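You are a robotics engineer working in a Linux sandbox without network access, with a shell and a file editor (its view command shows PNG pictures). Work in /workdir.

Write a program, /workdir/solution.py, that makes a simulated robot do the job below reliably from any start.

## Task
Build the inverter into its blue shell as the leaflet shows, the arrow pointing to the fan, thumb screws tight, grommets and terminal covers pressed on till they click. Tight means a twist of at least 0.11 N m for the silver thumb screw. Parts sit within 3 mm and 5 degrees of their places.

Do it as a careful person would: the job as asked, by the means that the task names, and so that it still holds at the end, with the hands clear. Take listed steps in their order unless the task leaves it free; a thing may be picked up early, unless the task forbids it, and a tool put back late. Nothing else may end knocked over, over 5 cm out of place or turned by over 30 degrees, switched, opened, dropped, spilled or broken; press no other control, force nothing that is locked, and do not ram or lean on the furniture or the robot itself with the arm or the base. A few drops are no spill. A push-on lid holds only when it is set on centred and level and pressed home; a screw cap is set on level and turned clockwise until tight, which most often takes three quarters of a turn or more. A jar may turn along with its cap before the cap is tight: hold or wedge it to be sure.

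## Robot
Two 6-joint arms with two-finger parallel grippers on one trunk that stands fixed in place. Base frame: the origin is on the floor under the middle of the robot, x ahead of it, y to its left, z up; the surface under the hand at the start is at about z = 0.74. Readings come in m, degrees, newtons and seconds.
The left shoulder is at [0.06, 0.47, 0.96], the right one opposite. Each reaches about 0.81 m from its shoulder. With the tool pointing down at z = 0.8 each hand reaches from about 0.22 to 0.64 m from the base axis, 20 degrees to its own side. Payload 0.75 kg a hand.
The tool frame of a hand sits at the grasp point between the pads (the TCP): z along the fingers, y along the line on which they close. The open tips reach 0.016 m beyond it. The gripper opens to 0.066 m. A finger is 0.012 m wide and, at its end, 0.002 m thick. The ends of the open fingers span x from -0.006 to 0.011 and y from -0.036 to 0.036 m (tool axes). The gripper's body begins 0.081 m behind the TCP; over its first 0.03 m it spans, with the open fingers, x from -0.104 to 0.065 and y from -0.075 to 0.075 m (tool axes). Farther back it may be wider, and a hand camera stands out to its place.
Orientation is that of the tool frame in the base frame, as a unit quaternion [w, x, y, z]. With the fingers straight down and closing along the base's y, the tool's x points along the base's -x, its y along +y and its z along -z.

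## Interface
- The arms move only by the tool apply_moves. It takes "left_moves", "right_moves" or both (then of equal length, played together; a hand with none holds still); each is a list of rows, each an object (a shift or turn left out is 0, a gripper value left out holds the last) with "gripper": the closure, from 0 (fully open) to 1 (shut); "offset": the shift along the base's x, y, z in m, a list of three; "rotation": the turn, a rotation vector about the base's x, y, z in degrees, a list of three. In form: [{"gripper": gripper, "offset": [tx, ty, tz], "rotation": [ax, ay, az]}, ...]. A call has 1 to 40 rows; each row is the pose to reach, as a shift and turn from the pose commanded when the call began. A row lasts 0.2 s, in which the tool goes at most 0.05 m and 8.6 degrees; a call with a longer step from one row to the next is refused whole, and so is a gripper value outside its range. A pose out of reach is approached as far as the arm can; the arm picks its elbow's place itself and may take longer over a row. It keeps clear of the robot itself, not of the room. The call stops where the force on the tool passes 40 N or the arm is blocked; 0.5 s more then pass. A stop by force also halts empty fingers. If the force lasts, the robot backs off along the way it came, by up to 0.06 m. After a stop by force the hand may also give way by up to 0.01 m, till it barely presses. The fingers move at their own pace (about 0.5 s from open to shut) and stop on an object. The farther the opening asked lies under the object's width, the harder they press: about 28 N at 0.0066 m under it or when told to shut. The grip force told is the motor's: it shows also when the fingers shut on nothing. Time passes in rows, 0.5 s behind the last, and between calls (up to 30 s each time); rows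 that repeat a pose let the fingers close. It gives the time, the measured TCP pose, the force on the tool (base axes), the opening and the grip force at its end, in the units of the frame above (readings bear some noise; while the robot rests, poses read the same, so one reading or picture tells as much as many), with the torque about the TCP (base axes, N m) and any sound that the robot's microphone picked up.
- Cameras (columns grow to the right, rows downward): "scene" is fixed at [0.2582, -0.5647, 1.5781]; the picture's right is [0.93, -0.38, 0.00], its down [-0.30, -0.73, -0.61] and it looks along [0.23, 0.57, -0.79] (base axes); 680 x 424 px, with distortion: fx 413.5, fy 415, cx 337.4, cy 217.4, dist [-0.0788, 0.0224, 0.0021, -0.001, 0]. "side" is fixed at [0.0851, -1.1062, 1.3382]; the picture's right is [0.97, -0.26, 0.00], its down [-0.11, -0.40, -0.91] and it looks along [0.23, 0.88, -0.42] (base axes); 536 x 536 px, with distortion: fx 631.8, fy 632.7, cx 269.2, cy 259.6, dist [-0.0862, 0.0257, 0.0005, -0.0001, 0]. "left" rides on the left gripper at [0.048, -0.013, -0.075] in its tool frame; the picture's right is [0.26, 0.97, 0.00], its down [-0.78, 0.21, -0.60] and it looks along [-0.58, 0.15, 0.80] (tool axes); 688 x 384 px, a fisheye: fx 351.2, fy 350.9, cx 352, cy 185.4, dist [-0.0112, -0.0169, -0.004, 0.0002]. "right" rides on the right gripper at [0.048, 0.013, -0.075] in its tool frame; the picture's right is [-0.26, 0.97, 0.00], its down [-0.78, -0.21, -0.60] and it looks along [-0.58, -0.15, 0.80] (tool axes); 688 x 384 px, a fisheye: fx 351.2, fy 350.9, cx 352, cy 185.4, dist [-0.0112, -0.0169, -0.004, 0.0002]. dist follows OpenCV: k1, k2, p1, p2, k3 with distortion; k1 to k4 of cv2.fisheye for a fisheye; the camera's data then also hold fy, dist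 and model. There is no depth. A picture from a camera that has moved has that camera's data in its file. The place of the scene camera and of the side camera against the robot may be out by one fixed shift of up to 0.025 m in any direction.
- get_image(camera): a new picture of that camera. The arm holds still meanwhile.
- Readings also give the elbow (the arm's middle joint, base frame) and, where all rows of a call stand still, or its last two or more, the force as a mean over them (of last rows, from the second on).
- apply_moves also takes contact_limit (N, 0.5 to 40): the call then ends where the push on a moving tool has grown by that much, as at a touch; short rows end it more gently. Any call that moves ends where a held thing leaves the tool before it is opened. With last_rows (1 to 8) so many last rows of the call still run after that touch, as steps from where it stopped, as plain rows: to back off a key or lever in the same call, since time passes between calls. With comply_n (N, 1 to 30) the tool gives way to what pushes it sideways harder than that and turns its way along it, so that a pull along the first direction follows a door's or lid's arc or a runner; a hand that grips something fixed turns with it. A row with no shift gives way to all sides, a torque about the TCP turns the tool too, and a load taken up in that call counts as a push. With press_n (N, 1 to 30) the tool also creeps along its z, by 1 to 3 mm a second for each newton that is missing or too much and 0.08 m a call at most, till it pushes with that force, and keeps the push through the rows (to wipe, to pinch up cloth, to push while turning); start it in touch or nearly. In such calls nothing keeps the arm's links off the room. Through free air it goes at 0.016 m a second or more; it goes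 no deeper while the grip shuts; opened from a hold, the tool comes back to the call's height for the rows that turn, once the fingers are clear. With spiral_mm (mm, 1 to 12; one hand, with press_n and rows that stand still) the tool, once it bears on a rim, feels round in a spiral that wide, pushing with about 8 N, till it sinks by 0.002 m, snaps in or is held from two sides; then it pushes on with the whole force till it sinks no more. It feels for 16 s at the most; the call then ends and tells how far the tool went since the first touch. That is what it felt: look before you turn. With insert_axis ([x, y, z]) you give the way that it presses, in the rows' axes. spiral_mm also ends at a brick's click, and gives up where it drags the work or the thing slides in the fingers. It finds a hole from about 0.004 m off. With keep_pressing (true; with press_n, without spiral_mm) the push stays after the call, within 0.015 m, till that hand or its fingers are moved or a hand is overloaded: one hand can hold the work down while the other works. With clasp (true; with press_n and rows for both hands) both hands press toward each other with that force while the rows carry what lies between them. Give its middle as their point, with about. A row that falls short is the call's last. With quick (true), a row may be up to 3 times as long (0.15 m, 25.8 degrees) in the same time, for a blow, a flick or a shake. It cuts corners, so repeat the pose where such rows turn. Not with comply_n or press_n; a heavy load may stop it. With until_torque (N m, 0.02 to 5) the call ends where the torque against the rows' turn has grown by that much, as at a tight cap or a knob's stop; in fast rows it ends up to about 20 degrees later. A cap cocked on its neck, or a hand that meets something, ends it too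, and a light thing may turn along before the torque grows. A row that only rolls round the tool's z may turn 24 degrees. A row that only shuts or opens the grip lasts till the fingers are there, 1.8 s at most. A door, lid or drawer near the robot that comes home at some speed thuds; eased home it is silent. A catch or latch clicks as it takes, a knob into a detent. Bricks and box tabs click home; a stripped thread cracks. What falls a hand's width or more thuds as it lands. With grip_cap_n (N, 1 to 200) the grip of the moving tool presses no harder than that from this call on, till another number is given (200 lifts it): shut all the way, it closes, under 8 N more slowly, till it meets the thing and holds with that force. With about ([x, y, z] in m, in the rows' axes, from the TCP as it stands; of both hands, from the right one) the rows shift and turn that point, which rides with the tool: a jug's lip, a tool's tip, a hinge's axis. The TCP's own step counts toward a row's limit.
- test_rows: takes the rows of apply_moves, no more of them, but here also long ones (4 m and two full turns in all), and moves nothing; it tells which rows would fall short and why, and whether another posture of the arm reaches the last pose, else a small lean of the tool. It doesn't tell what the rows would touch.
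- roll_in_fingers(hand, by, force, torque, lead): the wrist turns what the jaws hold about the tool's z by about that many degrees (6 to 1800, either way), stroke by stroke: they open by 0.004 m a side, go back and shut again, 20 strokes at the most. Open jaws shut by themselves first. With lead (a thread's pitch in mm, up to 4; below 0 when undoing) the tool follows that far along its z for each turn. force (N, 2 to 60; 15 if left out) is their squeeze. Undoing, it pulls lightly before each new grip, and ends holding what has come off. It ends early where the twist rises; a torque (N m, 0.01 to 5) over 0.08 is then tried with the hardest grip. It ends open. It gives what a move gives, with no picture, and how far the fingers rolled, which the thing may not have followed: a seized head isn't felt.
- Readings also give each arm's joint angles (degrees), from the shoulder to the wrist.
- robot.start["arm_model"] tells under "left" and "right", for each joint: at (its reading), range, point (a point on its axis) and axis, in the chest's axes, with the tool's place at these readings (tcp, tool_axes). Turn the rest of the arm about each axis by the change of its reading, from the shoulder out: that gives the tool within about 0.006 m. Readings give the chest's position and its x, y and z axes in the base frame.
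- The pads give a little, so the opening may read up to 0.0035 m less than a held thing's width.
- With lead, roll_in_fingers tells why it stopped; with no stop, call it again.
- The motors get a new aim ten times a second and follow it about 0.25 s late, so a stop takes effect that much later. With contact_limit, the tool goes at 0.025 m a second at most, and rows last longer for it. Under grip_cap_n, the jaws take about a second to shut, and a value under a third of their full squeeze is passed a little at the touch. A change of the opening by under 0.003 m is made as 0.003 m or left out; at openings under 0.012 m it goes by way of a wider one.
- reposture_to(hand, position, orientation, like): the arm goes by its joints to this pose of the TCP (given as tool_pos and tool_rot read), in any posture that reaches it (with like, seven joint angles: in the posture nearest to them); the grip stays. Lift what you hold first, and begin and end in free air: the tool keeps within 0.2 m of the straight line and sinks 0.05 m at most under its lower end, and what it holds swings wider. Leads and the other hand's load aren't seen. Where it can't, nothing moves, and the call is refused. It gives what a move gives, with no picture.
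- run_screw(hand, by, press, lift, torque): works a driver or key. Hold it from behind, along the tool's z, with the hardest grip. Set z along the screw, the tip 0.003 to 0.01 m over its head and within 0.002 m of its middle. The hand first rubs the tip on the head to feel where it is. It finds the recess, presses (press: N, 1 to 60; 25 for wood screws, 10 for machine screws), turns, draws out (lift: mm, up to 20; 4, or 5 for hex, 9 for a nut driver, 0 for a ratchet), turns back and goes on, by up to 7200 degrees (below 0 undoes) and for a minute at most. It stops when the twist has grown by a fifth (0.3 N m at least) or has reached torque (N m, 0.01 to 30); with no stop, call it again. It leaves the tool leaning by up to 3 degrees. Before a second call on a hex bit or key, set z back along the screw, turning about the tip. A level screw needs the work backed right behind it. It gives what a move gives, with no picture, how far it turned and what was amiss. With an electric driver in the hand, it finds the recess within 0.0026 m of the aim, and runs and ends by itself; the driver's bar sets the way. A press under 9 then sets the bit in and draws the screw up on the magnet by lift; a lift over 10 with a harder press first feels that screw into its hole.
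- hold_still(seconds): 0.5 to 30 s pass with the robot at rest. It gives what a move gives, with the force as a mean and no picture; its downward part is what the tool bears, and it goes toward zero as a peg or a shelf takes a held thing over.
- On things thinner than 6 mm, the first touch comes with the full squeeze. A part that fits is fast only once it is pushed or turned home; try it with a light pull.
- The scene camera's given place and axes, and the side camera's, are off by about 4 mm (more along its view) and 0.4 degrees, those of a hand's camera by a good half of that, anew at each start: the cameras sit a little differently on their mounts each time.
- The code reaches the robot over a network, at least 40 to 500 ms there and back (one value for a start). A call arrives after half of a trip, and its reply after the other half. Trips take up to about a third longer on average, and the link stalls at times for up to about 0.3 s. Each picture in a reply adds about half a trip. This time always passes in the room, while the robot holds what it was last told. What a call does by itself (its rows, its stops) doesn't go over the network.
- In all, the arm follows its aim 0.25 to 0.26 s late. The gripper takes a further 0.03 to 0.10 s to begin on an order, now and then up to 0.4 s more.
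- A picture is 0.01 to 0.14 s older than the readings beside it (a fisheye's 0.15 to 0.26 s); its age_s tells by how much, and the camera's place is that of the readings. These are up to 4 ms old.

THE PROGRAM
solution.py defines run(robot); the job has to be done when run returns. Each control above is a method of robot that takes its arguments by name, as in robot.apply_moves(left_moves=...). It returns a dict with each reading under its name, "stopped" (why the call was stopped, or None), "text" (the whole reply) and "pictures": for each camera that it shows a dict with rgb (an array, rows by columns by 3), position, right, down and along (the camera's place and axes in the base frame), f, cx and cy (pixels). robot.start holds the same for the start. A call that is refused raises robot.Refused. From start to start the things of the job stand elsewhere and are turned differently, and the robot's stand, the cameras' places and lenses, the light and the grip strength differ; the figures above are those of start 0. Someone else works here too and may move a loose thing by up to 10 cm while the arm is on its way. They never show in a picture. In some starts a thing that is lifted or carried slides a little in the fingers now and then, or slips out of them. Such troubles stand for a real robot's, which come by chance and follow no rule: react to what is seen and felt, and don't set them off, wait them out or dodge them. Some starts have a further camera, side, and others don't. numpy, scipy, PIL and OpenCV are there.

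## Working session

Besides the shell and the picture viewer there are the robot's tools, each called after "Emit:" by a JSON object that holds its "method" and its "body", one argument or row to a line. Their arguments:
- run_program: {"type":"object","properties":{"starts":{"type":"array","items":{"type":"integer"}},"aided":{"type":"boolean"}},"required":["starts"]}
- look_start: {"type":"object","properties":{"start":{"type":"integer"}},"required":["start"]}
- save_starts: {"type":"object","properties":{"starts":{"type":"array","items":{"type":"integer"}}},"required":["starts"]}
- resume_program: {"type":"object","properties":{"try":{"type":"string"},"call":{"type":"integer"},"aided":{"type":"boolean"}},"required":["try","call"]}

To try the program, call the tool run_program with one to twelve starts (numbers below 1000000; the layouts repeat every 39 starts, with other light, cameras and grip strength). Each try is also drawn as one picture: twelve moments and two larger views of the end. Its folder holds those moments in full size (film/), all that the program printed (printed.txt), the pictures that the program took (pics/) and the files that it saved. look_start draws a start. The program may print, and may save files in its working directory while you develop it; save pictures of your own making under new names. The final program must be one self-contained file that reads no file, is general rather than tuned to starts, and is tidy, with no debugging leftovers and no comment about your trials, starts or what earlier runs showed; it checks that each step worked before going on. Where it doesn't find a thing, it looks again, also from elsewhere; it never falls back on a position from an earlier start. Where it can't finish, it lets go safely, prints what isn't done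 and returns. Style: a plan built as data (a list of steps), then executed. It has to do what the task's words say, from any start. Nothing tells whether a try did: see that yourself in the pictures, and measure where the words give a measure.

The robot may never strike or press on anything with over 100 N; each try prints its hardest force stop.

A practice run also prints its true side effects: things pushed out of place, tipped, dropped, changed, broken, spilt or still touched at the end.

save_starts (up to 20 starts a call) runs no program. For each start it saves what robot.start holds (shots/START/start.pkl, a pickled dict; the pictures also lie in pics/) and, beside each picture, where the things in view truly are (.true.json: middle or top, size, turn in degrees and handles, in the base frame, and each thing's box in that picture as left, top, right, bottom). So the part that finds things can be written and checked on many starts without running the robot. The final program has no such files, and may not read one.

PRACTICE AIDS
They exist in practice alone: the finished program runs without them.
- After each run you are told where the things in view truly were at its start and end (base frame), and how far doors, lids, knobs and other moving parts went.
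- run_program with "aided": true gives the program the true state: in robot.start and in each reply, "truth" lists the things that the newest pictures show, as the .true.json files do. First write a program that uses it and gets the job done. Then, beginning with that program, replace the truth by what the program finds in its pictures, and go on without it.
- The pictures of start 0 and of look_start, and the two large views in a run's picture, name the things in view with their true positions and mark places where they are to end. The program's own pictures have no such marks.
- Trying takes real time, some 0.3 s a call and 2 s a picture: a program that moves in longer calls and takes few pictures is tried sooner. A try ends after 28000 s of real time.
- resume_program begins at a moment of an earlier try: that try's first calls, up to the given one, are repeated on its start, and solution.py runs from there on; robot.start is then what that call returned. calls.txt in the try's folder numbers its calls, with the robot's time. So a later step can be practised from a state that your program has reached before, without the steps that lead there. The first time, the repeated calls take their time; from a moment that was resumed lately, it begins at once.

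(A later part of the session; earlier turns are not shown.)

```bash
cd /workdir && for s in 238 248 251 263 271 235; do echo "== $s"; grep -n -B2 -A1 "has been moved" runs/058_start$s/log.txt | head -4 | cut -c1-200; grep -A9 -E "seek (board|strip|up)" runs/058_start$s/log.txt | grep -E "seek|sought" | head -2 | cut -c1-200; done; sed -n 36,76p runs/058_start248/log.txt | cut -c1-200
```

```text
== 238
36-== t=68 c=39 cpu=25 inspect thermal pad [609.7 396.2 757.5] 0.0
37- o19 l board:0.40/0.3 liner:0.80/1.2 stand:1.00/0.4 | 
38:   TROUBLE ('the circuit board has been moved',) @ observe < look_at < inspect < find < survey < run
39-  search red cover 0.61/270@0.617,-0.261 0.38/231@0.435,0.325 -0.08/-48@0.400,0.399
== t=165 c=68 cpu=38 seek board
== 248
42-  search red cover 0.49/405@0.274,-0.258
43-== t=115 c=44 cpu=28 inspect red cover [ 273.9 -258.   749.5] -0.0
44:   TROUBLE ('the strip has been moved',) @ observe < look_at < inspect < find < survey < run
45-  search black cover 0.33/97@0.387,-0.326 0.19/139@0.335,0.017 0.10/84@0.545,0.119 -0.10/-92@0.375,-0.039 -0.17/-135@0.432,-0.233
== t=207 c=75 cpu=41 seek strip
  sought strip[307. -36. 745.] y89 t1 
== 251
42-  search red cover 0.65/460@0.492,-0.149
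43-== t=97 c=44 cpu=28 inspect red cover [ 492.5 -149.1  749.5] -0.0
44:   TROUBLE ('the upper shell has been moved',) @ observe < look_at < inspect < find < survey < run
45-  search black cover 0.62/398@0.677,-0.414 0.47/483@0.430,-0.104 0.50/427@0.428,-0.048 -0.14/-101@0.370,0.092 -0.02/-20@0.531,-0.277
== t=144 c=65 cpu=38 seek up
  sought up[ 387. -350.  761.] y99 t1 true[ 394. -346.  761.] y-81.0 t0
== 263
36-== t=61 c=39 cpu=26 inspect thermal pad [615.4 403.6 753. ] 0.0
37- o19 l board:0.32/1.1 liner:0.76/1.3 stand:0.55/0.8 | 
38:   TROUBLE ('the circuit board has been moved',) @ observe < look_at < inspect < find < survey < run
39-  search red cover 0.65/258@0.599,-0.289 0.37/229@0.424,0.379 -0.09/-71@0.380,0.448
== t=159 c=72 cpu=38 seek board
== t=1273 c=702 cpu=168 seek up
== 271
48-  search black cover 0.75/461@0.562,-0.245 0.16/119@0.475,0.326 0.15/71@0.632,0.312 0.06/27@0.419,0.325 -0.00/-2@0.562,0.326
49-== t=136 c=49 cpu=30 inspect black cover [ 562.1 -244.9  749.5] -0.0
50:   TROUBLE ('the upper shell has been moved',) @ observe < look_at < inspect < find < survey < run
51-  search grommet 0.80/445@0.473,0.324 0.88/299@0.564,-0.247 0.70/268@0.631,0.316 0.68/263@0.424,0.321 0.64/211@0.559,0.325 -0.01/-5@0.369,-0.096
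== t=225 c=82 cpu=41 seek up
  sought up[ 367. -120.  761.] y106 t1 true[ 366. -118.  761.] y106.0 t0
== 235
265-CHECKPOINT 340 664.8
266-== t=665 c=340 cpu=102 take board[265. 411. 765.] y78 t0 left tilt 0 w 43.7 q [ 21.1   4.7 147.9   4.1  26.2  10.7]
267:   TROUBLE ('the circuit board has been moved',) @ observe < sight < close_in < pick < fetch < carry_out
268- o94 r low:0.83/1.1 strip:0.83/1.1 rack:0.55/0.7 fan:0.57/0.6 blk:0.90/0.6 gro0:0.76/0.9 gro1:0.79/1.2 gro2:0.90/1.1 gro3:0.78/0.9 | 
== t=682 c=345 cpu=104 seek board
== t=1002 c=533 cpu=145 seek up
== t=77 c=39 cpu=26 inspect thermal pad [579.8 245.8 753. ] 0.0
 o19 l board:0.57/1.9 liner:0.85/1.4 stand:1.00/0.9 | 
 o20 l low:0.71/13.0 liner:0.56/1.1 stand:0.96/1.0 | board:0.09(45)
  match thermal pad 0.6
  fit [0.89] []
  -> pad[580. 244. 753.] y89 t90 true[572. 245. 753.] y-91.0 t90
  search red cover 0.49/405@0.274,-0.258
== t=115 c=44 cpu=28 inspect red cover [ 273.9 -258.   749.5] -0.0
   TROUBLE ('the strip has been moved',) @ observe < look_at < inspect < find < survey < run
  search black cover 0.33/97@0.387,-0.326 0.19/139@0.335,0.017 0.10/84@0.545,0.119 -0.10/-92@0.375,-0.039 -0.17/-135@0.432,-0.233
== t=126 c=47 cpu=29 inspect black cover [ 387.2 -326.1  749.4] -0.0
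 o21 r low:0.66/3.0 up:0.89/5.9 | rack:0.00(59) out:0.00(155)
  match black cover 0.52
  fit [0.93] []
  -> blk[ 374. -331.  749.] y0 t0 true[ 385. -324.  749.] y-108.0 t0
  search grommet 0.56/328@0.546,0.118 0.43/211@0.340,0.017 0.29/182@0.374,-0.040 0.57/80@0.389,-0.329 0.27/151@0.430,-0.235 0.24/115@0.323,0.003 0.14/19@0.457,-0.166
== t=130 c=49 cpu=31 inspect grommet [545.6 117.8 748.6] 0.0
 o22 l low:0.65/6.5 liner:1.00/1.4 stand:1.00/1.3 pad:0.64/3.1 | 
  match grommet 0.85
  fit [0.98] []
  -> gro0[545. 117. 749.] y-0 t0 true[540. 119. 749.] y-104.0 t0
== t=140 c=52 cpu=32 inspect grommet [339.8  17.1 748.6] 0.0
 o23 l low:0.80/3.6 | gro0:0.32(28)
  match grommet 0.89
  fit [0.96] []
  -> gro1[342.  18. 750.] y0 t0 true[336.  19. 749.] y-108.0 t0
== t=145 c=54 cpu=33 inspect grommet [374.2 -40.2 748.6] 0.0
 o24 l low:0.87/2.4 gro1:0.75/0.9 | 
  match grommet 0.85
  fit [0.98] []
  -> gro2[376. -35. 748.] y0 t0 true[370. -34. 749.] y-92.0 t0
== t=148 c=56 cpu=33 inspect grommet [ 387.2 -325.   747.5] 0.0
 o25 r up:0.97/2.5 out:0.32/3.1 | rack:0.39(84) fan:0.01(173) blk:0.04(92)
  match grommet 0.74
  fit [0.46] []
 o26 r low:0.53/6.1 up:0.93/2.7 blk:0.98/3.5 | rack:0.00(64) out:0.17(84)
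  match grommet 0.55
  fit [0.69] []
  -> gro3[ 377. -333.  749.] y0 t0 true[ 430. -227.  749.] y25.0 t0
  search thumb screw 0.70/321@0.384,-0.070 0.67/162@0.727,-0.260 0.52/207@0.618,0.019 0.39/183@0.272,-0.184 0.42/156@0.627,-0.223
== t=162 c=61 cpu=36 inspect thumb screw [382.4 -76.3 747.4] -0.0
```

```bash
cd /workdir && sed -n '195,870p' runs/058_start251/log.txt | grep -v CHECKPOINT | grep -v -E "^ (s n|o[0-9])|  (match|fit|entered|sunk|inhand|shut|located|->)| plan$" | cut -c1-185
```

```text
  rub 2 from 8.5 [ 1.1  0.8  7.7  0.3 -0.1 -0.3] F [-4.5  3.2  9.1] gap 13.5
  rub 3.5 from 7.8 [ 1.8  0.8  7.8  0.2 -0.1 -0.2] F [-6.9  5.8 10.2] gap 13.5
  rub 5 from 8.3 [ 0.7  1.5  7.5  0.3 -0.1 -0.3] F [10.4 -5.2 13.5] gap 13.5
  rub 6.5 from 7.7 [ 1.5  0.7  7.6  0.1 -0.3 -0.2] F [-0.1  1.2 15.3] gap 13.2
  rub 2 from 9.7 [ 1.1 -0.8  8.1  0.3  0.  -0.5] F [-2.2  1.8 10.5] gap 13.2
  rub 3.5 from 8.0 [ 2.1 -0.1  7.8  0.2 -0.2 -0.3] F [ 1.8 -0.8 14.5] gap 13.2
  rub 5 from 7.9 [ 1.6 -0.2  7.8  0.3 -0.2 -0.4] F [-4.8  3.8 13.1] gap 13.2
  rub 6.5 from 7.8 [ 2.1 -0.5  7.6  0.1 -0.3 -0.4] F [ 2.3 -2.  17.9] gap 13.2
  rub 2 from 12.5 [ 0.3 -0.  12.1  0.3  0.1 -0.8] F [ 2.3 -2.9 18.4] gap 13.5
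  rub 3.5 from 12.4 [ 0.7 -0.2 12.3  0.3 -0.1 -0.8] F [-6.1  4.3 17.7] gap 13.5
  rub 5 from 12.4 [ 0.1 -0.1 12.3  0.4 -0.  -0.7] F [ 1.1 -1.2 20.3] gap 13.5
  rub 6.5 from 12.6 [ 0.3 -0.2 12.3  0.  -0.1 -0.6] F [-5.   4.7 18.6] gap 13.2
   TROUBLE ('the grommet does not go in',) @ work_in < push_on < carry_out < run < <module> < _run_code < _run_module_as_main
== t=549 c=278 cpu=82 put back gro3 [-0.   2.6  0.8 -9.5  1.3  0.1]
== t=549 c=278 cpu=82 bring gro3 to bench [400.  200.  752.7] q [ 43.2  38.1  93.4 -11.9  54.  -39.4]
  result gro3 True [-1.7  0.4 -0.3 -0.1 -0.2  0. ] true[402. 205. 749.] y-164.0 t0
== t=574 c=292 cpu=89 take gro3[398. 200. 748.] y0 t0 left tilt 0 w 15 q [ 39.3  34.3 100.   -2.3  45.1 -49.5]
== t=594 c=301 cpu=91 bring gro3 to seat [510.6 195.3 753.8] q [31.5 49.  69.8 -2.8 61.1 95.9]
  touch [-0.1  0.4  0.9] gro3[507. 198. 768.] y153 t0 true[514. 200. 789.] y-11.0 t0
  press 25 3/4:5.3 8/10:4.1 13/16:3.7 16/16:2.5 9/11:2.5 -2/5:3.9 False
  result gro3 True [ 0.1 -0.   4.  -0.2 -0.1 -0. ] TRUEOFF[0.2 0.3 4.8] y16 t1
== t=650 c=336 cpu=93 poke gro3
   !! 668.8 heard: snap
  press 60 4/8:3.7 10/10:3.2 12/12:2.7 17/17:1.3 7/8:1.3 -0/7:1.9 True
== t=682 c=354 cpu=98 take gro1[ 530. -276.  749.] y0 t1 right tilt -15 w 15 q [ 17.6  41.7  85.8  19.5  44.1 -66.4]
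== t=708 c=366 cpu=99 bring gro1 to bench [450.    0.  752.7] q [50.5 56.6 55.3  1.  52.4  8.7]
  result gro1 True [ 1.4  3.4 -1.3 -0.  -0.  -0. ] true[451.   3. 749.] y-46.0 t0
== t=723 c=377 cpu=101 take gro1[447.  -1. 747.] y135 t0 left tilt -15 w 15 q [51.5 56.1 57.1 -4.4 51.4  8.9]
== t=747 c=389 cpu=103 bring gro1 to bench [400.  400.  752.7] q [   4.1   23.   123.4   22.    34.3 -104.8]
  result gro1 True [-2.   0.1 -1.6 -0.  -0.1  0. ] true[399. 405. 749.] y-90.0 t0
== t=764 c=400 cpu=104 take gro1[398. 400. 747.] y0 t0 left tilt 0 w 15 q [ 12.8  23.4 121.6  -2.6  34.7 -75.6]
== t=779 c=410 cpu=105 bring gro1 to seat [455.3  87.7 753.1] q [ 44.1  53.5  60.9  -2.5  65.5 108.4]
  touch [-0.   0.1  0.3] gro1[451.  91. 767.] y153 t0 true[457.  91. 789.] y63.0 t0
  rub 2 from 6.9 [ 1.3 -1.2  3.8 -0.4 -0.4 -0.4] F [-3.7  3.6  7.6] gap 13.5
  press 25 7/7:4.0 8/8:3.9 11/12:4.1 20/27:4.0 7/7:4.0 -2/11:4.2 False
  result gro1 True [-0.1  0.1  5.2 -0.8 -0.1  0. ] TRUEOFF[ 0.2 -0.5  5.8] y-1 t1
== t=828 c=438 cpu=108 poke gro1
   !! 851.5 heard: snap
  press 60 5/7:5.5 8/11:5.4 12/13:4.9 18/19:3.9 19/20:2.8 23/23:1.2 11/12:1.3 -2/3:1.4 True
== t=865 c=458 cpu=113 take gro0[ 433. -108.  747.] y88 t93 right tilt 80 w 15 q [  40.3   55.8   58.    11.4   74.4 -138.1]
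== t=889 c=468 cpu=114 bring gro0 to bench [365.   20.  747.5] q [57.7 49.5 71.   2.9 42.8 -1.1]
== t=907 c=478 cpu=115 seek gro0
  search grommet 0.78/151@0.365,0.017 0.62/121@0.424,0.104
== t=916 c=481 cpu=116 inspect grommet [366.1  20.9 747.5] 0.0
  sought gro0[366.  21. 747.] y-28 t90 true[370.  25. 747.] y151.0 t90
== t=922 c=485 cpu=119 take gro2[428. -47. 747.] y89 t87 right tilt -110 w 15 q [ 55.2  49.1  74.  -24.4  45.3  75.9]
== t=949 c=499 cpu=120 bring gro2 to bench [365.  -85.  747.5] q [ 58.6  49.2  73.3 -16.9  65.8 129.2]
== t=965 c=509 cpu=121 seek gro2
  search grommet 0.84/177@0.366,-0.084
== t=968 c=511 cpu=121 inspect grommet [364.8 -79.8 747.5] 0.0
  sought gro2[365. -82. 748.] y0 t180 true[369. -76. 747.] y5.0 t62
== t=974 c=515 cpu=124 take scr1[437.  32. 748.] y148 t91 left tilt 70 w 13.6 q [ 41.9  57.6  56.5  20.7  63.7 -88.8]
== t=999 c=526 cpu=125 bring scr1 to bench [365.   55.  747.4] q [ 60.8  54.7  62.3 -20.4  74.  128.8]
== t=1018 c=535 cpu=126 seek scr1
  search thumb screw 0.90/181@0.364,0.055
== t=1020 c=537 cpu=127 inspect thumb screw [367.2  61.1 747.4] -0.0
  sought scr1[368.  61. 747.] y-31 t91 true[371.  65. 747.] y-30.0 t90
== t=1023 c=539 cpu=129 take low[545. 112. 770.] y152 t0 left tilt -30 w 3 q [ 43.2  49.5  74.  -18.3  27.6  29. ]
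== t=1041 c=548 cpu=131 bring low to bench [500.  40. 740.] q [ 41.7  48.1  76.4  29.6  37.  -69.5]
  result low True [-0.8  0.1  0.1  0.  -0.   0.5] true[504.  45. 769.] y91.0 t0
== t=1057 c=559 cpu=134 take scr0[ 493. -111.  747.] y85 t90 right tilt 90 w 13.6 q [  39.2   57.5   53.7    2.3   67.1 -133.7]
== t=1085 c=572 cpu=136 bring scr0 to bench [365.  -50.  747.4] q [ 54.1  48.   73.5   2.1  56.3 -93.9]
== t=1101 c=582 cpu=138 seek scr0
  search thumb screw 0.55/111@0.367,-0.049
== t=1103 c=584 cpu=139 inspect thumb screw [361.5 -45.9 747.4] -0.0
  sought scr0[361. -46. 747.] y60 t90 true[366. -42. 747.] y60.0 t90
== t=1110 c=588 cpu=142 take low[502.  42. 769.] y91 t0 left tilt 15 w 3 q [ 40.8  48.   73.1  12.3  49.3 124.5]
== t=1133 c=598 cpu=143 bring low to bench [510.  20. 740.] q [ 43.   50.5  68.1   8.4  48.7 127.5]
  result low True [-1.5 -0.8  0.1 -0.1 -0.   0.1] true[515.  23. 769.] y90.0 t0
== t=1147 c=609 cpu=147 take gro0[366.  21. 747.] y-28 t90 right tilt 80 w 15 q [57.6 52.5 64.4  3.1 51.2 -2. ]
== t=1170 c=619 cpu=149 bring gro0 to bench [ 505.  -295.   747.5] q [  16.7   42.4   84.3   15.7   54.8 -109.3]
== t=1187 c=629 cpu=151 seek gro0
  search grommet 0.73/155@0.505,-0.297
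== t=1190 c=631 cpu=151 inspect grommet [ 503.  -293.3  747.5] 0.0
  sought gro0[ 502. -293.  747.] y29 t89 true[ 509. -288.  747.] y-149.0 t90
== t=1198 c=635 cpu=153 take gro0[ 502. -293.  747.] y29 t89 right tilt 45 w 15 q [   4.9   54.4   72.8   43.1   76.1 -129.7]
== t=1216 c=644 cpu=155 bring gro0 to bench [ 500.  -400.   752.7] q [-9.1 49.8 83.3 44.3 72.1 46. ]
  result gro0 True [-0.2 -0.2 -1.5 -0.   0.2  0. ] true[ 507. -396.  749.] y0.0 t0
== t=1235 c=656 cpu=156 take gro0[ 500. -400.  747.] y15 t0 right tilt 0 w 15 q [ 8.4 35.9 96.4  1.9 45.7 85.6]
== t=1251 c=666 cpu=156 bring gro0 to seat [449.5 -51.2 752.8] q [  47.2   58.    51.5    2.1   68.2 -130.1]
  touch [0.  0.  0.1] gro0[450. -46. 763.] y-90 t1 true[454. -47. 788.] y-105.0 t1
  rub 2 from 7.6 [0.3 1.8 5.1 0.4 0.1 0.3] F [-0.8 -1.   6.4] gap 13.5
  press 25 3/6:6.0 9/11:5.0 15/18:4.2 17/18:3.3 5/7:3.5 -2/15:5.9 False
  result gro0 True [ 0.3  0.7  4.6 -0.5  0.7  0. ] TRUEOFF[ 0.  -1.   4.8] y-15 t2
== t=1315 c=702 cpu=160 poke gro0
   !! 1339.2 heard: snap
  press 60 3/5:4.3 11/11:3.3 16/16:2.6 17/18:2.0 23/25:0.3 9/10:0.6 1/8:4.8 True
   TROUBLE ('there is no way to bring the grommet',) @ fetch < carry_out < run < <module> < _run_code < _run_module_as_main
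== t=1368 c=727 cpu=167 take low[510.  17. 770.] y90 t0 left tilt 15 w 3 q [ 42.2  52.5  64.   11.1  53.7 126.5]
== t=1383 c=735 cpu=169 bring low to bench [510.  80. 740.] q [ 38.   43.   83.6  11.1  40.3 119.8]
  result low True [ 0.1  2.4  0.1 -0.  -0.   0.2] true[512.  85. 769.] y90.0 t0
   TROUBLE ('there is no way to bring the grommet',) @ fetch < carry_out < run < <module> < _run_code < _run_module_as_main
== t=1407 c=749 cpu=175 take low[507.  80. 770.] y90 t0 left tilt 30 w 3 q [35.8 46.1 81.9 36.2 39.8 99.8]
== t=1424 c=759 cpu=177 bring low to bench [540.  60. 740.] q [ 39.7  49.6  74.4  23.5  32.  126.6]
  result low True [ 1.   1.8  0.1 -0.  -0.  -0.2] true[542.  65. 769.] y105.0 t0
   TROUBLE ('there is no way to bring the grommet',) @ fetch < carry_out < run < <module> < _run_code < _run_module_as_main
== t=1449 c=774 cpu=181 seek gro2
  search grommet 0.36/90@0.391,-0.037
== t=1454 c=776 cpu=182 inspect grommet [391.4 -36.8 748.6] 0.0
  search grommet 
  search grommet 0.25/93@0.394,-0.040
== t=1470 c=783 cpu=183 inspect grommet [393.7 -40.  748.6] 0.0
  search grommet 
  search grommet 0.28/168@0.394,-0.036
== t=1481 c=789 cpu=185 inspect grommet [394.  -35.9 748.6] 0.0
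  search grommet 
  search grommet 0.28/168@0.394,-0.036
== t=1491 c=795 cpu=187 inspect grommet [394.  -35.9 748.6] 0.0
  search grommet 
  search grommet 0.30/209@0.393,-0.036 0.39/76@0.564,0.166 0.32/48@0.606,0.343 0.06/9@0.418,-0.258 -0.12/-14@0.540,0.306
== t=1568 c=837 cpu=196 inspect grommet [393.3 -35.6 748.6] 0.0
== t=1577 c=841 cpu=197 inspect grommet [568.  167.8 747.5] 0.0
== t=1596 c=846 cpu=199 inspect grommet [609.5 341.  747.5] 0.0
  search grommet 0.28/183@0.527,-0.047 0.28/183@0.548,0.169 0.22/111@0.476,0.149 0.22/109@0.600,-0.029
== t=1602 c=850 cpu=201 inspect grommet [527.  -47.  778.6] 0.03
== t=1618 c=855 cpu=203 inspect grommet [548.3 168.5 778.5] 0.0299
== t=1632 c=860 cpu=204 inspect grommet [475.8 148.6 778.6] 0.03
== t=1639 c=864 cpu=206 inspect grommet [600.3 -29.  778.5] 0.0299
  search grommet 0.66/399@0.366,-0.083 0.31/210@0.393,-0.036 0.32/48@0.606,0.343 0.07/8@0.418,-0.257 -0.12/-14@0.540,0.306
== t=1660 c=870 cpu=208 inspect grommet [364.8 -79.4 747.5] 0.0
== t=1676 c=875 cpu=210 inspect grommet [393.3 -35.6 748.6] 0.0
== t=1684 c=879 cpu=211 inspect grommet [609.5 341.  747.5] 0.0
  search grommet 0.28/183@0.527,-0.047 0.28/183@0.548,0.169 0.22/111@0.476,0.149 0.22/109@0.600,-0.029
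== t=1696 c=884 cpu=213 inspect grommet [527.  -47.  778.6] 0.03
== t=1711 c=889 cpu=215 inspect grommet [548.3 168.5 778.5] 0.0299
== t=1724 c=894 cpu=216 inspect grommet [475.8 148.6 778.6] 0.03
== t=1732 c=898 cpu=218 inspect grommet [600.3 -29.  778.5] 0.0299
  sought gro2 lost true[369. -76. 747.] y5.0 t62
   TROUBLE ('the grommet is nowhere to be seen',) @ find_lost < carry_out < run < <module> < _run_code < _run_module_as_main
== t=1756 c=906 cpu=220 seek gro2
  search grommet 0.74/156@0.367,-0.083 0.82/88@0.323,-0.222
== t=1760 c=908 cpu=221 inspect grommet [365.2 -79.  747.5] 0.0
== t=1774 c=913 cpu=222 inspect grommet [ 322.8 -217.6  747.5] 0.0
  search grommet 
  search grommet 0.67/251@0.367,-0.083 0.31/118@0.393,-0.036
== t=1784 c=919 cpu=224 inspect grommet [365.2 -79.  747.5] 0.0
== t=1792 c=923 cpu=225 inspect grommet [393.1 -36.  748.6] 0.0
  search grommet 
  search grommet 0.69/401@0.366,-0.083 0.33/201@0.393,-0.036
== t=1804 c=929 cpu=227 inspect grommet [364.7 -78.9 747.5] 0.0
== t=1811 c=933 cpu=229 inspect grommet [393.2 -36.  748.6] 0.0
  search grommet 
  search grommet 0.70/399@0.366,-0.083 0.31/220@0.394,-0.034
== t=1828 c=940 cpu=230 inspect grommet [364.8 -78.9 747.5] 0.0
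== t=1842 c=945 cpu=231 inspect grommet [394.  -34.3 748.6] 0.0
  search grommet 
  search grommet 0.73/444@0.366,-0.083 0.76/189@0.323,0.513 0.39/68@0.561,0.173 -0.48/-155@0.505,0.283
== t=1918 c=987 cpu=240 inspect grommet [364.8 -79.4 747.5] 0.0
== t=1927 c=991 cpu=241 inspect grommet [327.1 512.9 747.5] 0.0
== t=1938 c=996 cpu=242 inspect grommet [565.6 172.7 747.5] 0.0
  sought gro2[564. 174. 748.] y15 t94 true[583. 149. 751.] y-60.0 t1
== t=1948 c=1000 cpu=245 take low[538.  60. 770.] y105 t0 left tilt -30 w 3 q [ 36.5  45.9  81.3  32.1  33.  -63.1]
== t=1967 c=1009 cpu=247 bring low to bench [540.  20. 740.] q [ 45.3  49.3  74.4   6.6  26.5 -21.2]
  result low True [-1.5  2.8  0.1 -0.  -0.  -0.9] true[543.  22. 769.] y119.0 t0
== t=1983 c=1021 cpu=250 slide to [0.6 0. ] 180 6
== t=1983 c=1021 cpu=250 take low[538.  17. 770.] y119 t0 left tilt -25 w 3 q [ 34.6  52.5  65.1  14.4  40.4 -35.6]
  slid low[570.   5. 770.] y-180 t0 true[575.  10. 769.] y-180.0 t0
== t=2021 c=1043 cpu=256 slide to [0.6 0.1] 180 4
== t=2021 c=1043 cpu=256 take low[570.   5. 770.] y-180 t0 left tilt -25 w 3 q [ 49.4  56.1  57.8 -26.4  51.1  63.5]
  slid low[549.  81. 770.] y179 t0 true[553.  86. 769.] y180.0 t0
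== t=2047 c=1056 cpu=260 take gro2[564. 174. 748.] y15 t94 left tilt -110 w 15 q [ 27.1  54.1  62.6  12.3  52.4 -54.2]
   TROUBLE ('the grommet is not where it was',) @ sight < close_in < pick < shift_part < set_aside < stand_case < carry_out
FAILED grommet enough
STEP grommet 2062
== t=2062 c=1059 cpu=261 seek gro2
  search grommet 0.51/98@0.424,0.134
== t=2066 c=1061 cpu=262 inspect grommet [424.5 133.7 748.6] 0.0
  search grommet 0.48/93@0.436,0.110 0.47/68@0.441,0.034 0.27/51@0.659,0.111
== t=2075 c=1065 cpu=263 inspect grommet [436.5 110.4 750.9] 0.0023
```

```bash
cd /workdir && wc -l src/*.py && cat src/k_survey.py
```

```text
   129 src/a_geom.py
   127 src/b_model.py
   130 src/c_view.py
   141 src/d_fit.py
   288 src/e_parts.py
    58 src/f_arm.py
   170 src/g_world.py
   279 src/h_arm.py
   239 src/i_cell.py
   160 src/j_find.py
   165 src/k_survey.py
   263 src/l_ways.py
   178 src/m_stance.py
   455 src/n_skill.py
   323 src/o_fit.py
    61 src/p_plan.py
    85 src/q_run.py
  3251 total


# ---------------------------------------------------------------- looking over the bench

TOUR = [(0.28, 0.46), (0.28, 0.26), (0.28, 0.06), (0.47, 0.06), (0.47, 0.26), (0.47, 0.46), (0.65, 0.4), (0.65, 0.22), (0.63, 0.04)]
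HOLDERS = {RACK: FAN, STAND: LINER}
WHOLE_BENCH = (0.48, 0.0), (0.31, 0.58)
FARTHEST = 0.78  # from a shoulder, at which anything could be taken


def calibrate(cell):
    """Find how each camera sits on its hand, and park the arms."""
    for arm in cell.arms:
        seen = arm.sight_fingers(cell.robot.start["pictures"][arm.side])
        arm.swing_to(PARKED)
        if not (seen or arm.sight_fingers(arm.picture())):
            raise Trouble("the %s camera does not show its fingers" % arm.side)


def tour(cell):
    """Pictures of the whole bench, from each hand over its own half."""
    views = []
    for arm, (x, y) in itertools.product(cell.arms, TOUR):
        with suppress(Blind):
            views.append(cell.look_at((x, -y * arm.chain.sense, TABLE), 0.25, arms=[arm]))
    return views


def revisit(cell, views, things):
    """Measure things in earlier pictures, which also tells better where those were taken from."""
    present = [arm.reply for arm in cell.arms]
    for view in views:
        view.arm.read(view.reply)
        cell.measure_in(view, things)
    for arm, reply in zip(cell.arms, present):
        arm.read(reply)
    for view in views:
        view.T = view.arm.chain.forward(view.q + view.arm.joints.offset) @ view.arm.camera.T


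def supports(cell, kind):
    """The large things on which a kind of thing would show if it had fallen there."""
    paint = kind.shape.paints[0]
    return [t for t in cell.things if not (t.lost or t.kind.small or paint in t.shape.paints)
            and (paint != "silver" or t.shape.paints[0] in ("blue", "wood")) or not t.watched]


def known(cell, kind, atop=False):
    """What is not to be mistaken for a kind of thing: all that has been found, but for what it may lie on, and what is round the bench."""
    holder = STRIP if kind.small else {LINER: STAND, PAD: STAND, FAN: RACK, OUTLET: RACK}.get(kind)
    beyond = [(shape, shift(x=-0.014) @ T) for shape, T in cell.bounds[:1] if kind not in (LOWER, UPPER)]
    return cell.scenery(supports(cell, kind) if atop else cell.all(holder))[:-1] + beyond + cell.decoys


def oriented(views, thing, T):
    """A pose or its reverse, whichever the pictures show the thing's marks for; if they do not, as it was facing before."""
    def marks(T):
        places, half, paint = thing.kind.marks
        return sum(Chart(p, half * MM, MM).share(views, paint).mean() for p in apply(T, np.array(places) * MM)) + 0.02 * T[:3, 0] @ thing.facing

    return max(spins(T, 2), key=marks) if thing.kind.marks else T


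def likeliest(views, shape, rests, spot, hidden, level):
    """The match for a thing whose paint does not tell how it lies. Of each rest's match and its reverse, the edges tell the true one."""
    def cover(one):
        spread = carried(pose(R=one.T[:3, :3].T), doubt([2.5, 2.5, one.rest.rise], [one.rest.lean, one.rest.lean, 6]))
        return sum(fit_shape(view, shape, one.T, spread, (20, 14, 10, 6, 4, 2, 2)).cover for view in views) + one.score / 2

    found = list(filter(None, (match(views, shape, [rest], spot, hidden, level) for rest in rests)))
    reverses = [one._replace(T=pose(one.T[:3, 3], turn(Z, 180)[:3, :3] @ one.T[:3, :3])) for one in found if one.rest.lying]
    return max(found + reverses, key=cover, default=None)


def inspect(cell, thing, kind, spot, level):
    """Look closely whether a lost thing lies at a spot, and how; from another side too if one picture leaves doubt."""
    views, rests, strip = [], [*kind.rests, *kind.fallen * bool(thing.haunts)], cell.one(STRIP)
    vague = thing.kind is PAD or len(rests) > len(kind.rests)
    if thing.kind is SCREW and strip.shape.depth(apply(inv(strip.pose), [np.r_[spot[:2], TABLE + 0.007]]))[0] < 0:
        rests, level = SCREW.rests[1:], 0
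    if thing.kind is PAD:  # with nothing to lean on, it lies flat
        alone = min(shape.depth(apply(inv(T), [np.r_[spot[:2], TABLE]]))[0] for shape, T in cell.scenery()) > 0.035
        rests = rests[:1] if alone and not cell.one(STAND).lost else rests[1:]
    with suppress(Blind):
        while len(views) < 2:
            views.append(cell.look_at(spot, 0.14 + 0.8 * kind.shape.radius, unlike=views[0] if views else None))
            found = (likeliest if vague else match)(views, kind.shape, rests, spot, known(cell, thing.kind, level > 0), level)
            if found is None or found.score < kind.sure or vague and len(views) == 1:
                continue
            thing.lie(oriented(views, thing, found.T), found.rest, 2, 10)
            if level or thing.haunts and not kind.small and thing.kind is not LOWER:
                thing.loosen(thing.leeway([0, 0, 4], [5, 5, 0]))
            cell.measure_in(views[-1], cell.riders(thing), [thing])
            doubtful = len(views) == 1 and found.score < 0.65
            if max([fit.cover for fit in views[-1].fits.values()], default=0) > kind.least + (0.3 if doubtful else 0.1):
                return
            thing.lose()
            thing.haunts.pop()


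def find(cell, views, kind, centre, half):
    """Look for the lost things of a kind in an area of some pictures, then on top of other things. Tells whether all have been found."""
    lost = [t for t in cell.all(kind) if t.lost]
    whole = replace(kind, shape=joined(cell.riders(lost[0])), rests=kind.rests[:1] if kind is SCREW else kind.rests)
    for atop in (False, True):
        below = [(t.shape, t.pose) for t in supports(cell, kind) if atop]
        for found in search(views, whole, centre, half, known(cell, kind, atop), len(lost), below) if lost else ():
            if lost and found.score > kind.sure / 2 and min(norm((found.T[:3, 3] - arm.chain.shoulder)[:2]) for arm in cell.arms) < FARTHEST:
                inspect(cell, lost[0], whole, apply(found.T, kind.shape.middle), found.level)
                lost = [t for t in lost if t.lost]
    return not lost


def seek(cell, thing):
    """Find a lost thing again: near where it last was, or else anywhere on the bench. Tells whether it was found."""
    views = []
    for spot in [np.r_[haunt[:2], TABLE] for haunt in thing.haunts[:-3:-1]]:
        for k in range(2):
            with suppress(Blind):
                views.append(cell.look_at(spot, 0.26, unlike=views[-1] if k and views else None))
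                if find(cell, views, thing.kind, spot, 0.13):
                    return True
    views += tour(cell)
    if cell.decoys and find(cell, views, thing.kind, *WHOLE_BENCH):
        return True
    cell.decoys.clear()
    return find(cell, views, thing.kind, *WHOLE_BENCH)


def make_out(cell, views, thing):
    """Find a large thing in some pictures; a holder, under what it holds. The red terminal tells the fan end from the other one."""
    def worth(found):
        red = Chart(apply(found.T, (0.0271, -0.013, 0.047)), 0.005, MM).share(views, "red").mean() if thing.kind is FAN else 0
        return -found.gain * max(found.score, 0) * (0.2 + red)

    held = [t.middle for t in cell.all(HOLDERS.get(thing.kind))]
    for found in sorted(search(views, thing.kind, *((held[0], 0.08) if held else WHOLE_BENCH), known(cell, thing.kind)), key=worth)[:1]:
        if found.score > thing.kind.sure:
            T = min(spins(found.T, 2), key=lambda T: apply(inv(T), held[0])[1]) if held else oriented(views, thing, found.T)
            thing.lie(T, found.rest, 10, 5)


def survey(cell):
    """Find all things: the large ones, by which the cameras are placed, then the small ones."""
    views = tour(cell)
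    for kinds in ((LOWER, UPPER, LINER), (BOARD, FAN, OUTLET, RACK, STAND, STRIP)):
        cell.bounds = find_bounds(views)
        things = [cell.add(kind) for kind in kinds]
        for thing in filter(lambda thing: thing.lost, things * 2):
            make_out(cell, views, thing)
        revisit(cell, views, things)
        for thing in things:
            if not (thing.lost or thing.kind in HOLDERS or any(thing in view.fits for view in views)):
                thing.lose()
    for thing in filter(lambda thing: thing.lost, cell.things):
        with suppress(Trouble):
            if thing.kind in HOLDERS:
                make_out(cell, views, thing)
            elif not find(cell, views, thing.kind, *WHOLE_BENCH):
                seek(cell, thing)
    for kind in (PAD, RED_COVER, BLACK_COVER, GROMMET, SCREW):
        for _ in range(kind.count):
            cell.add(kind)
        with suppress(Trouble):
            find(cell, views, kind, *WHOLE_BENCH)
```

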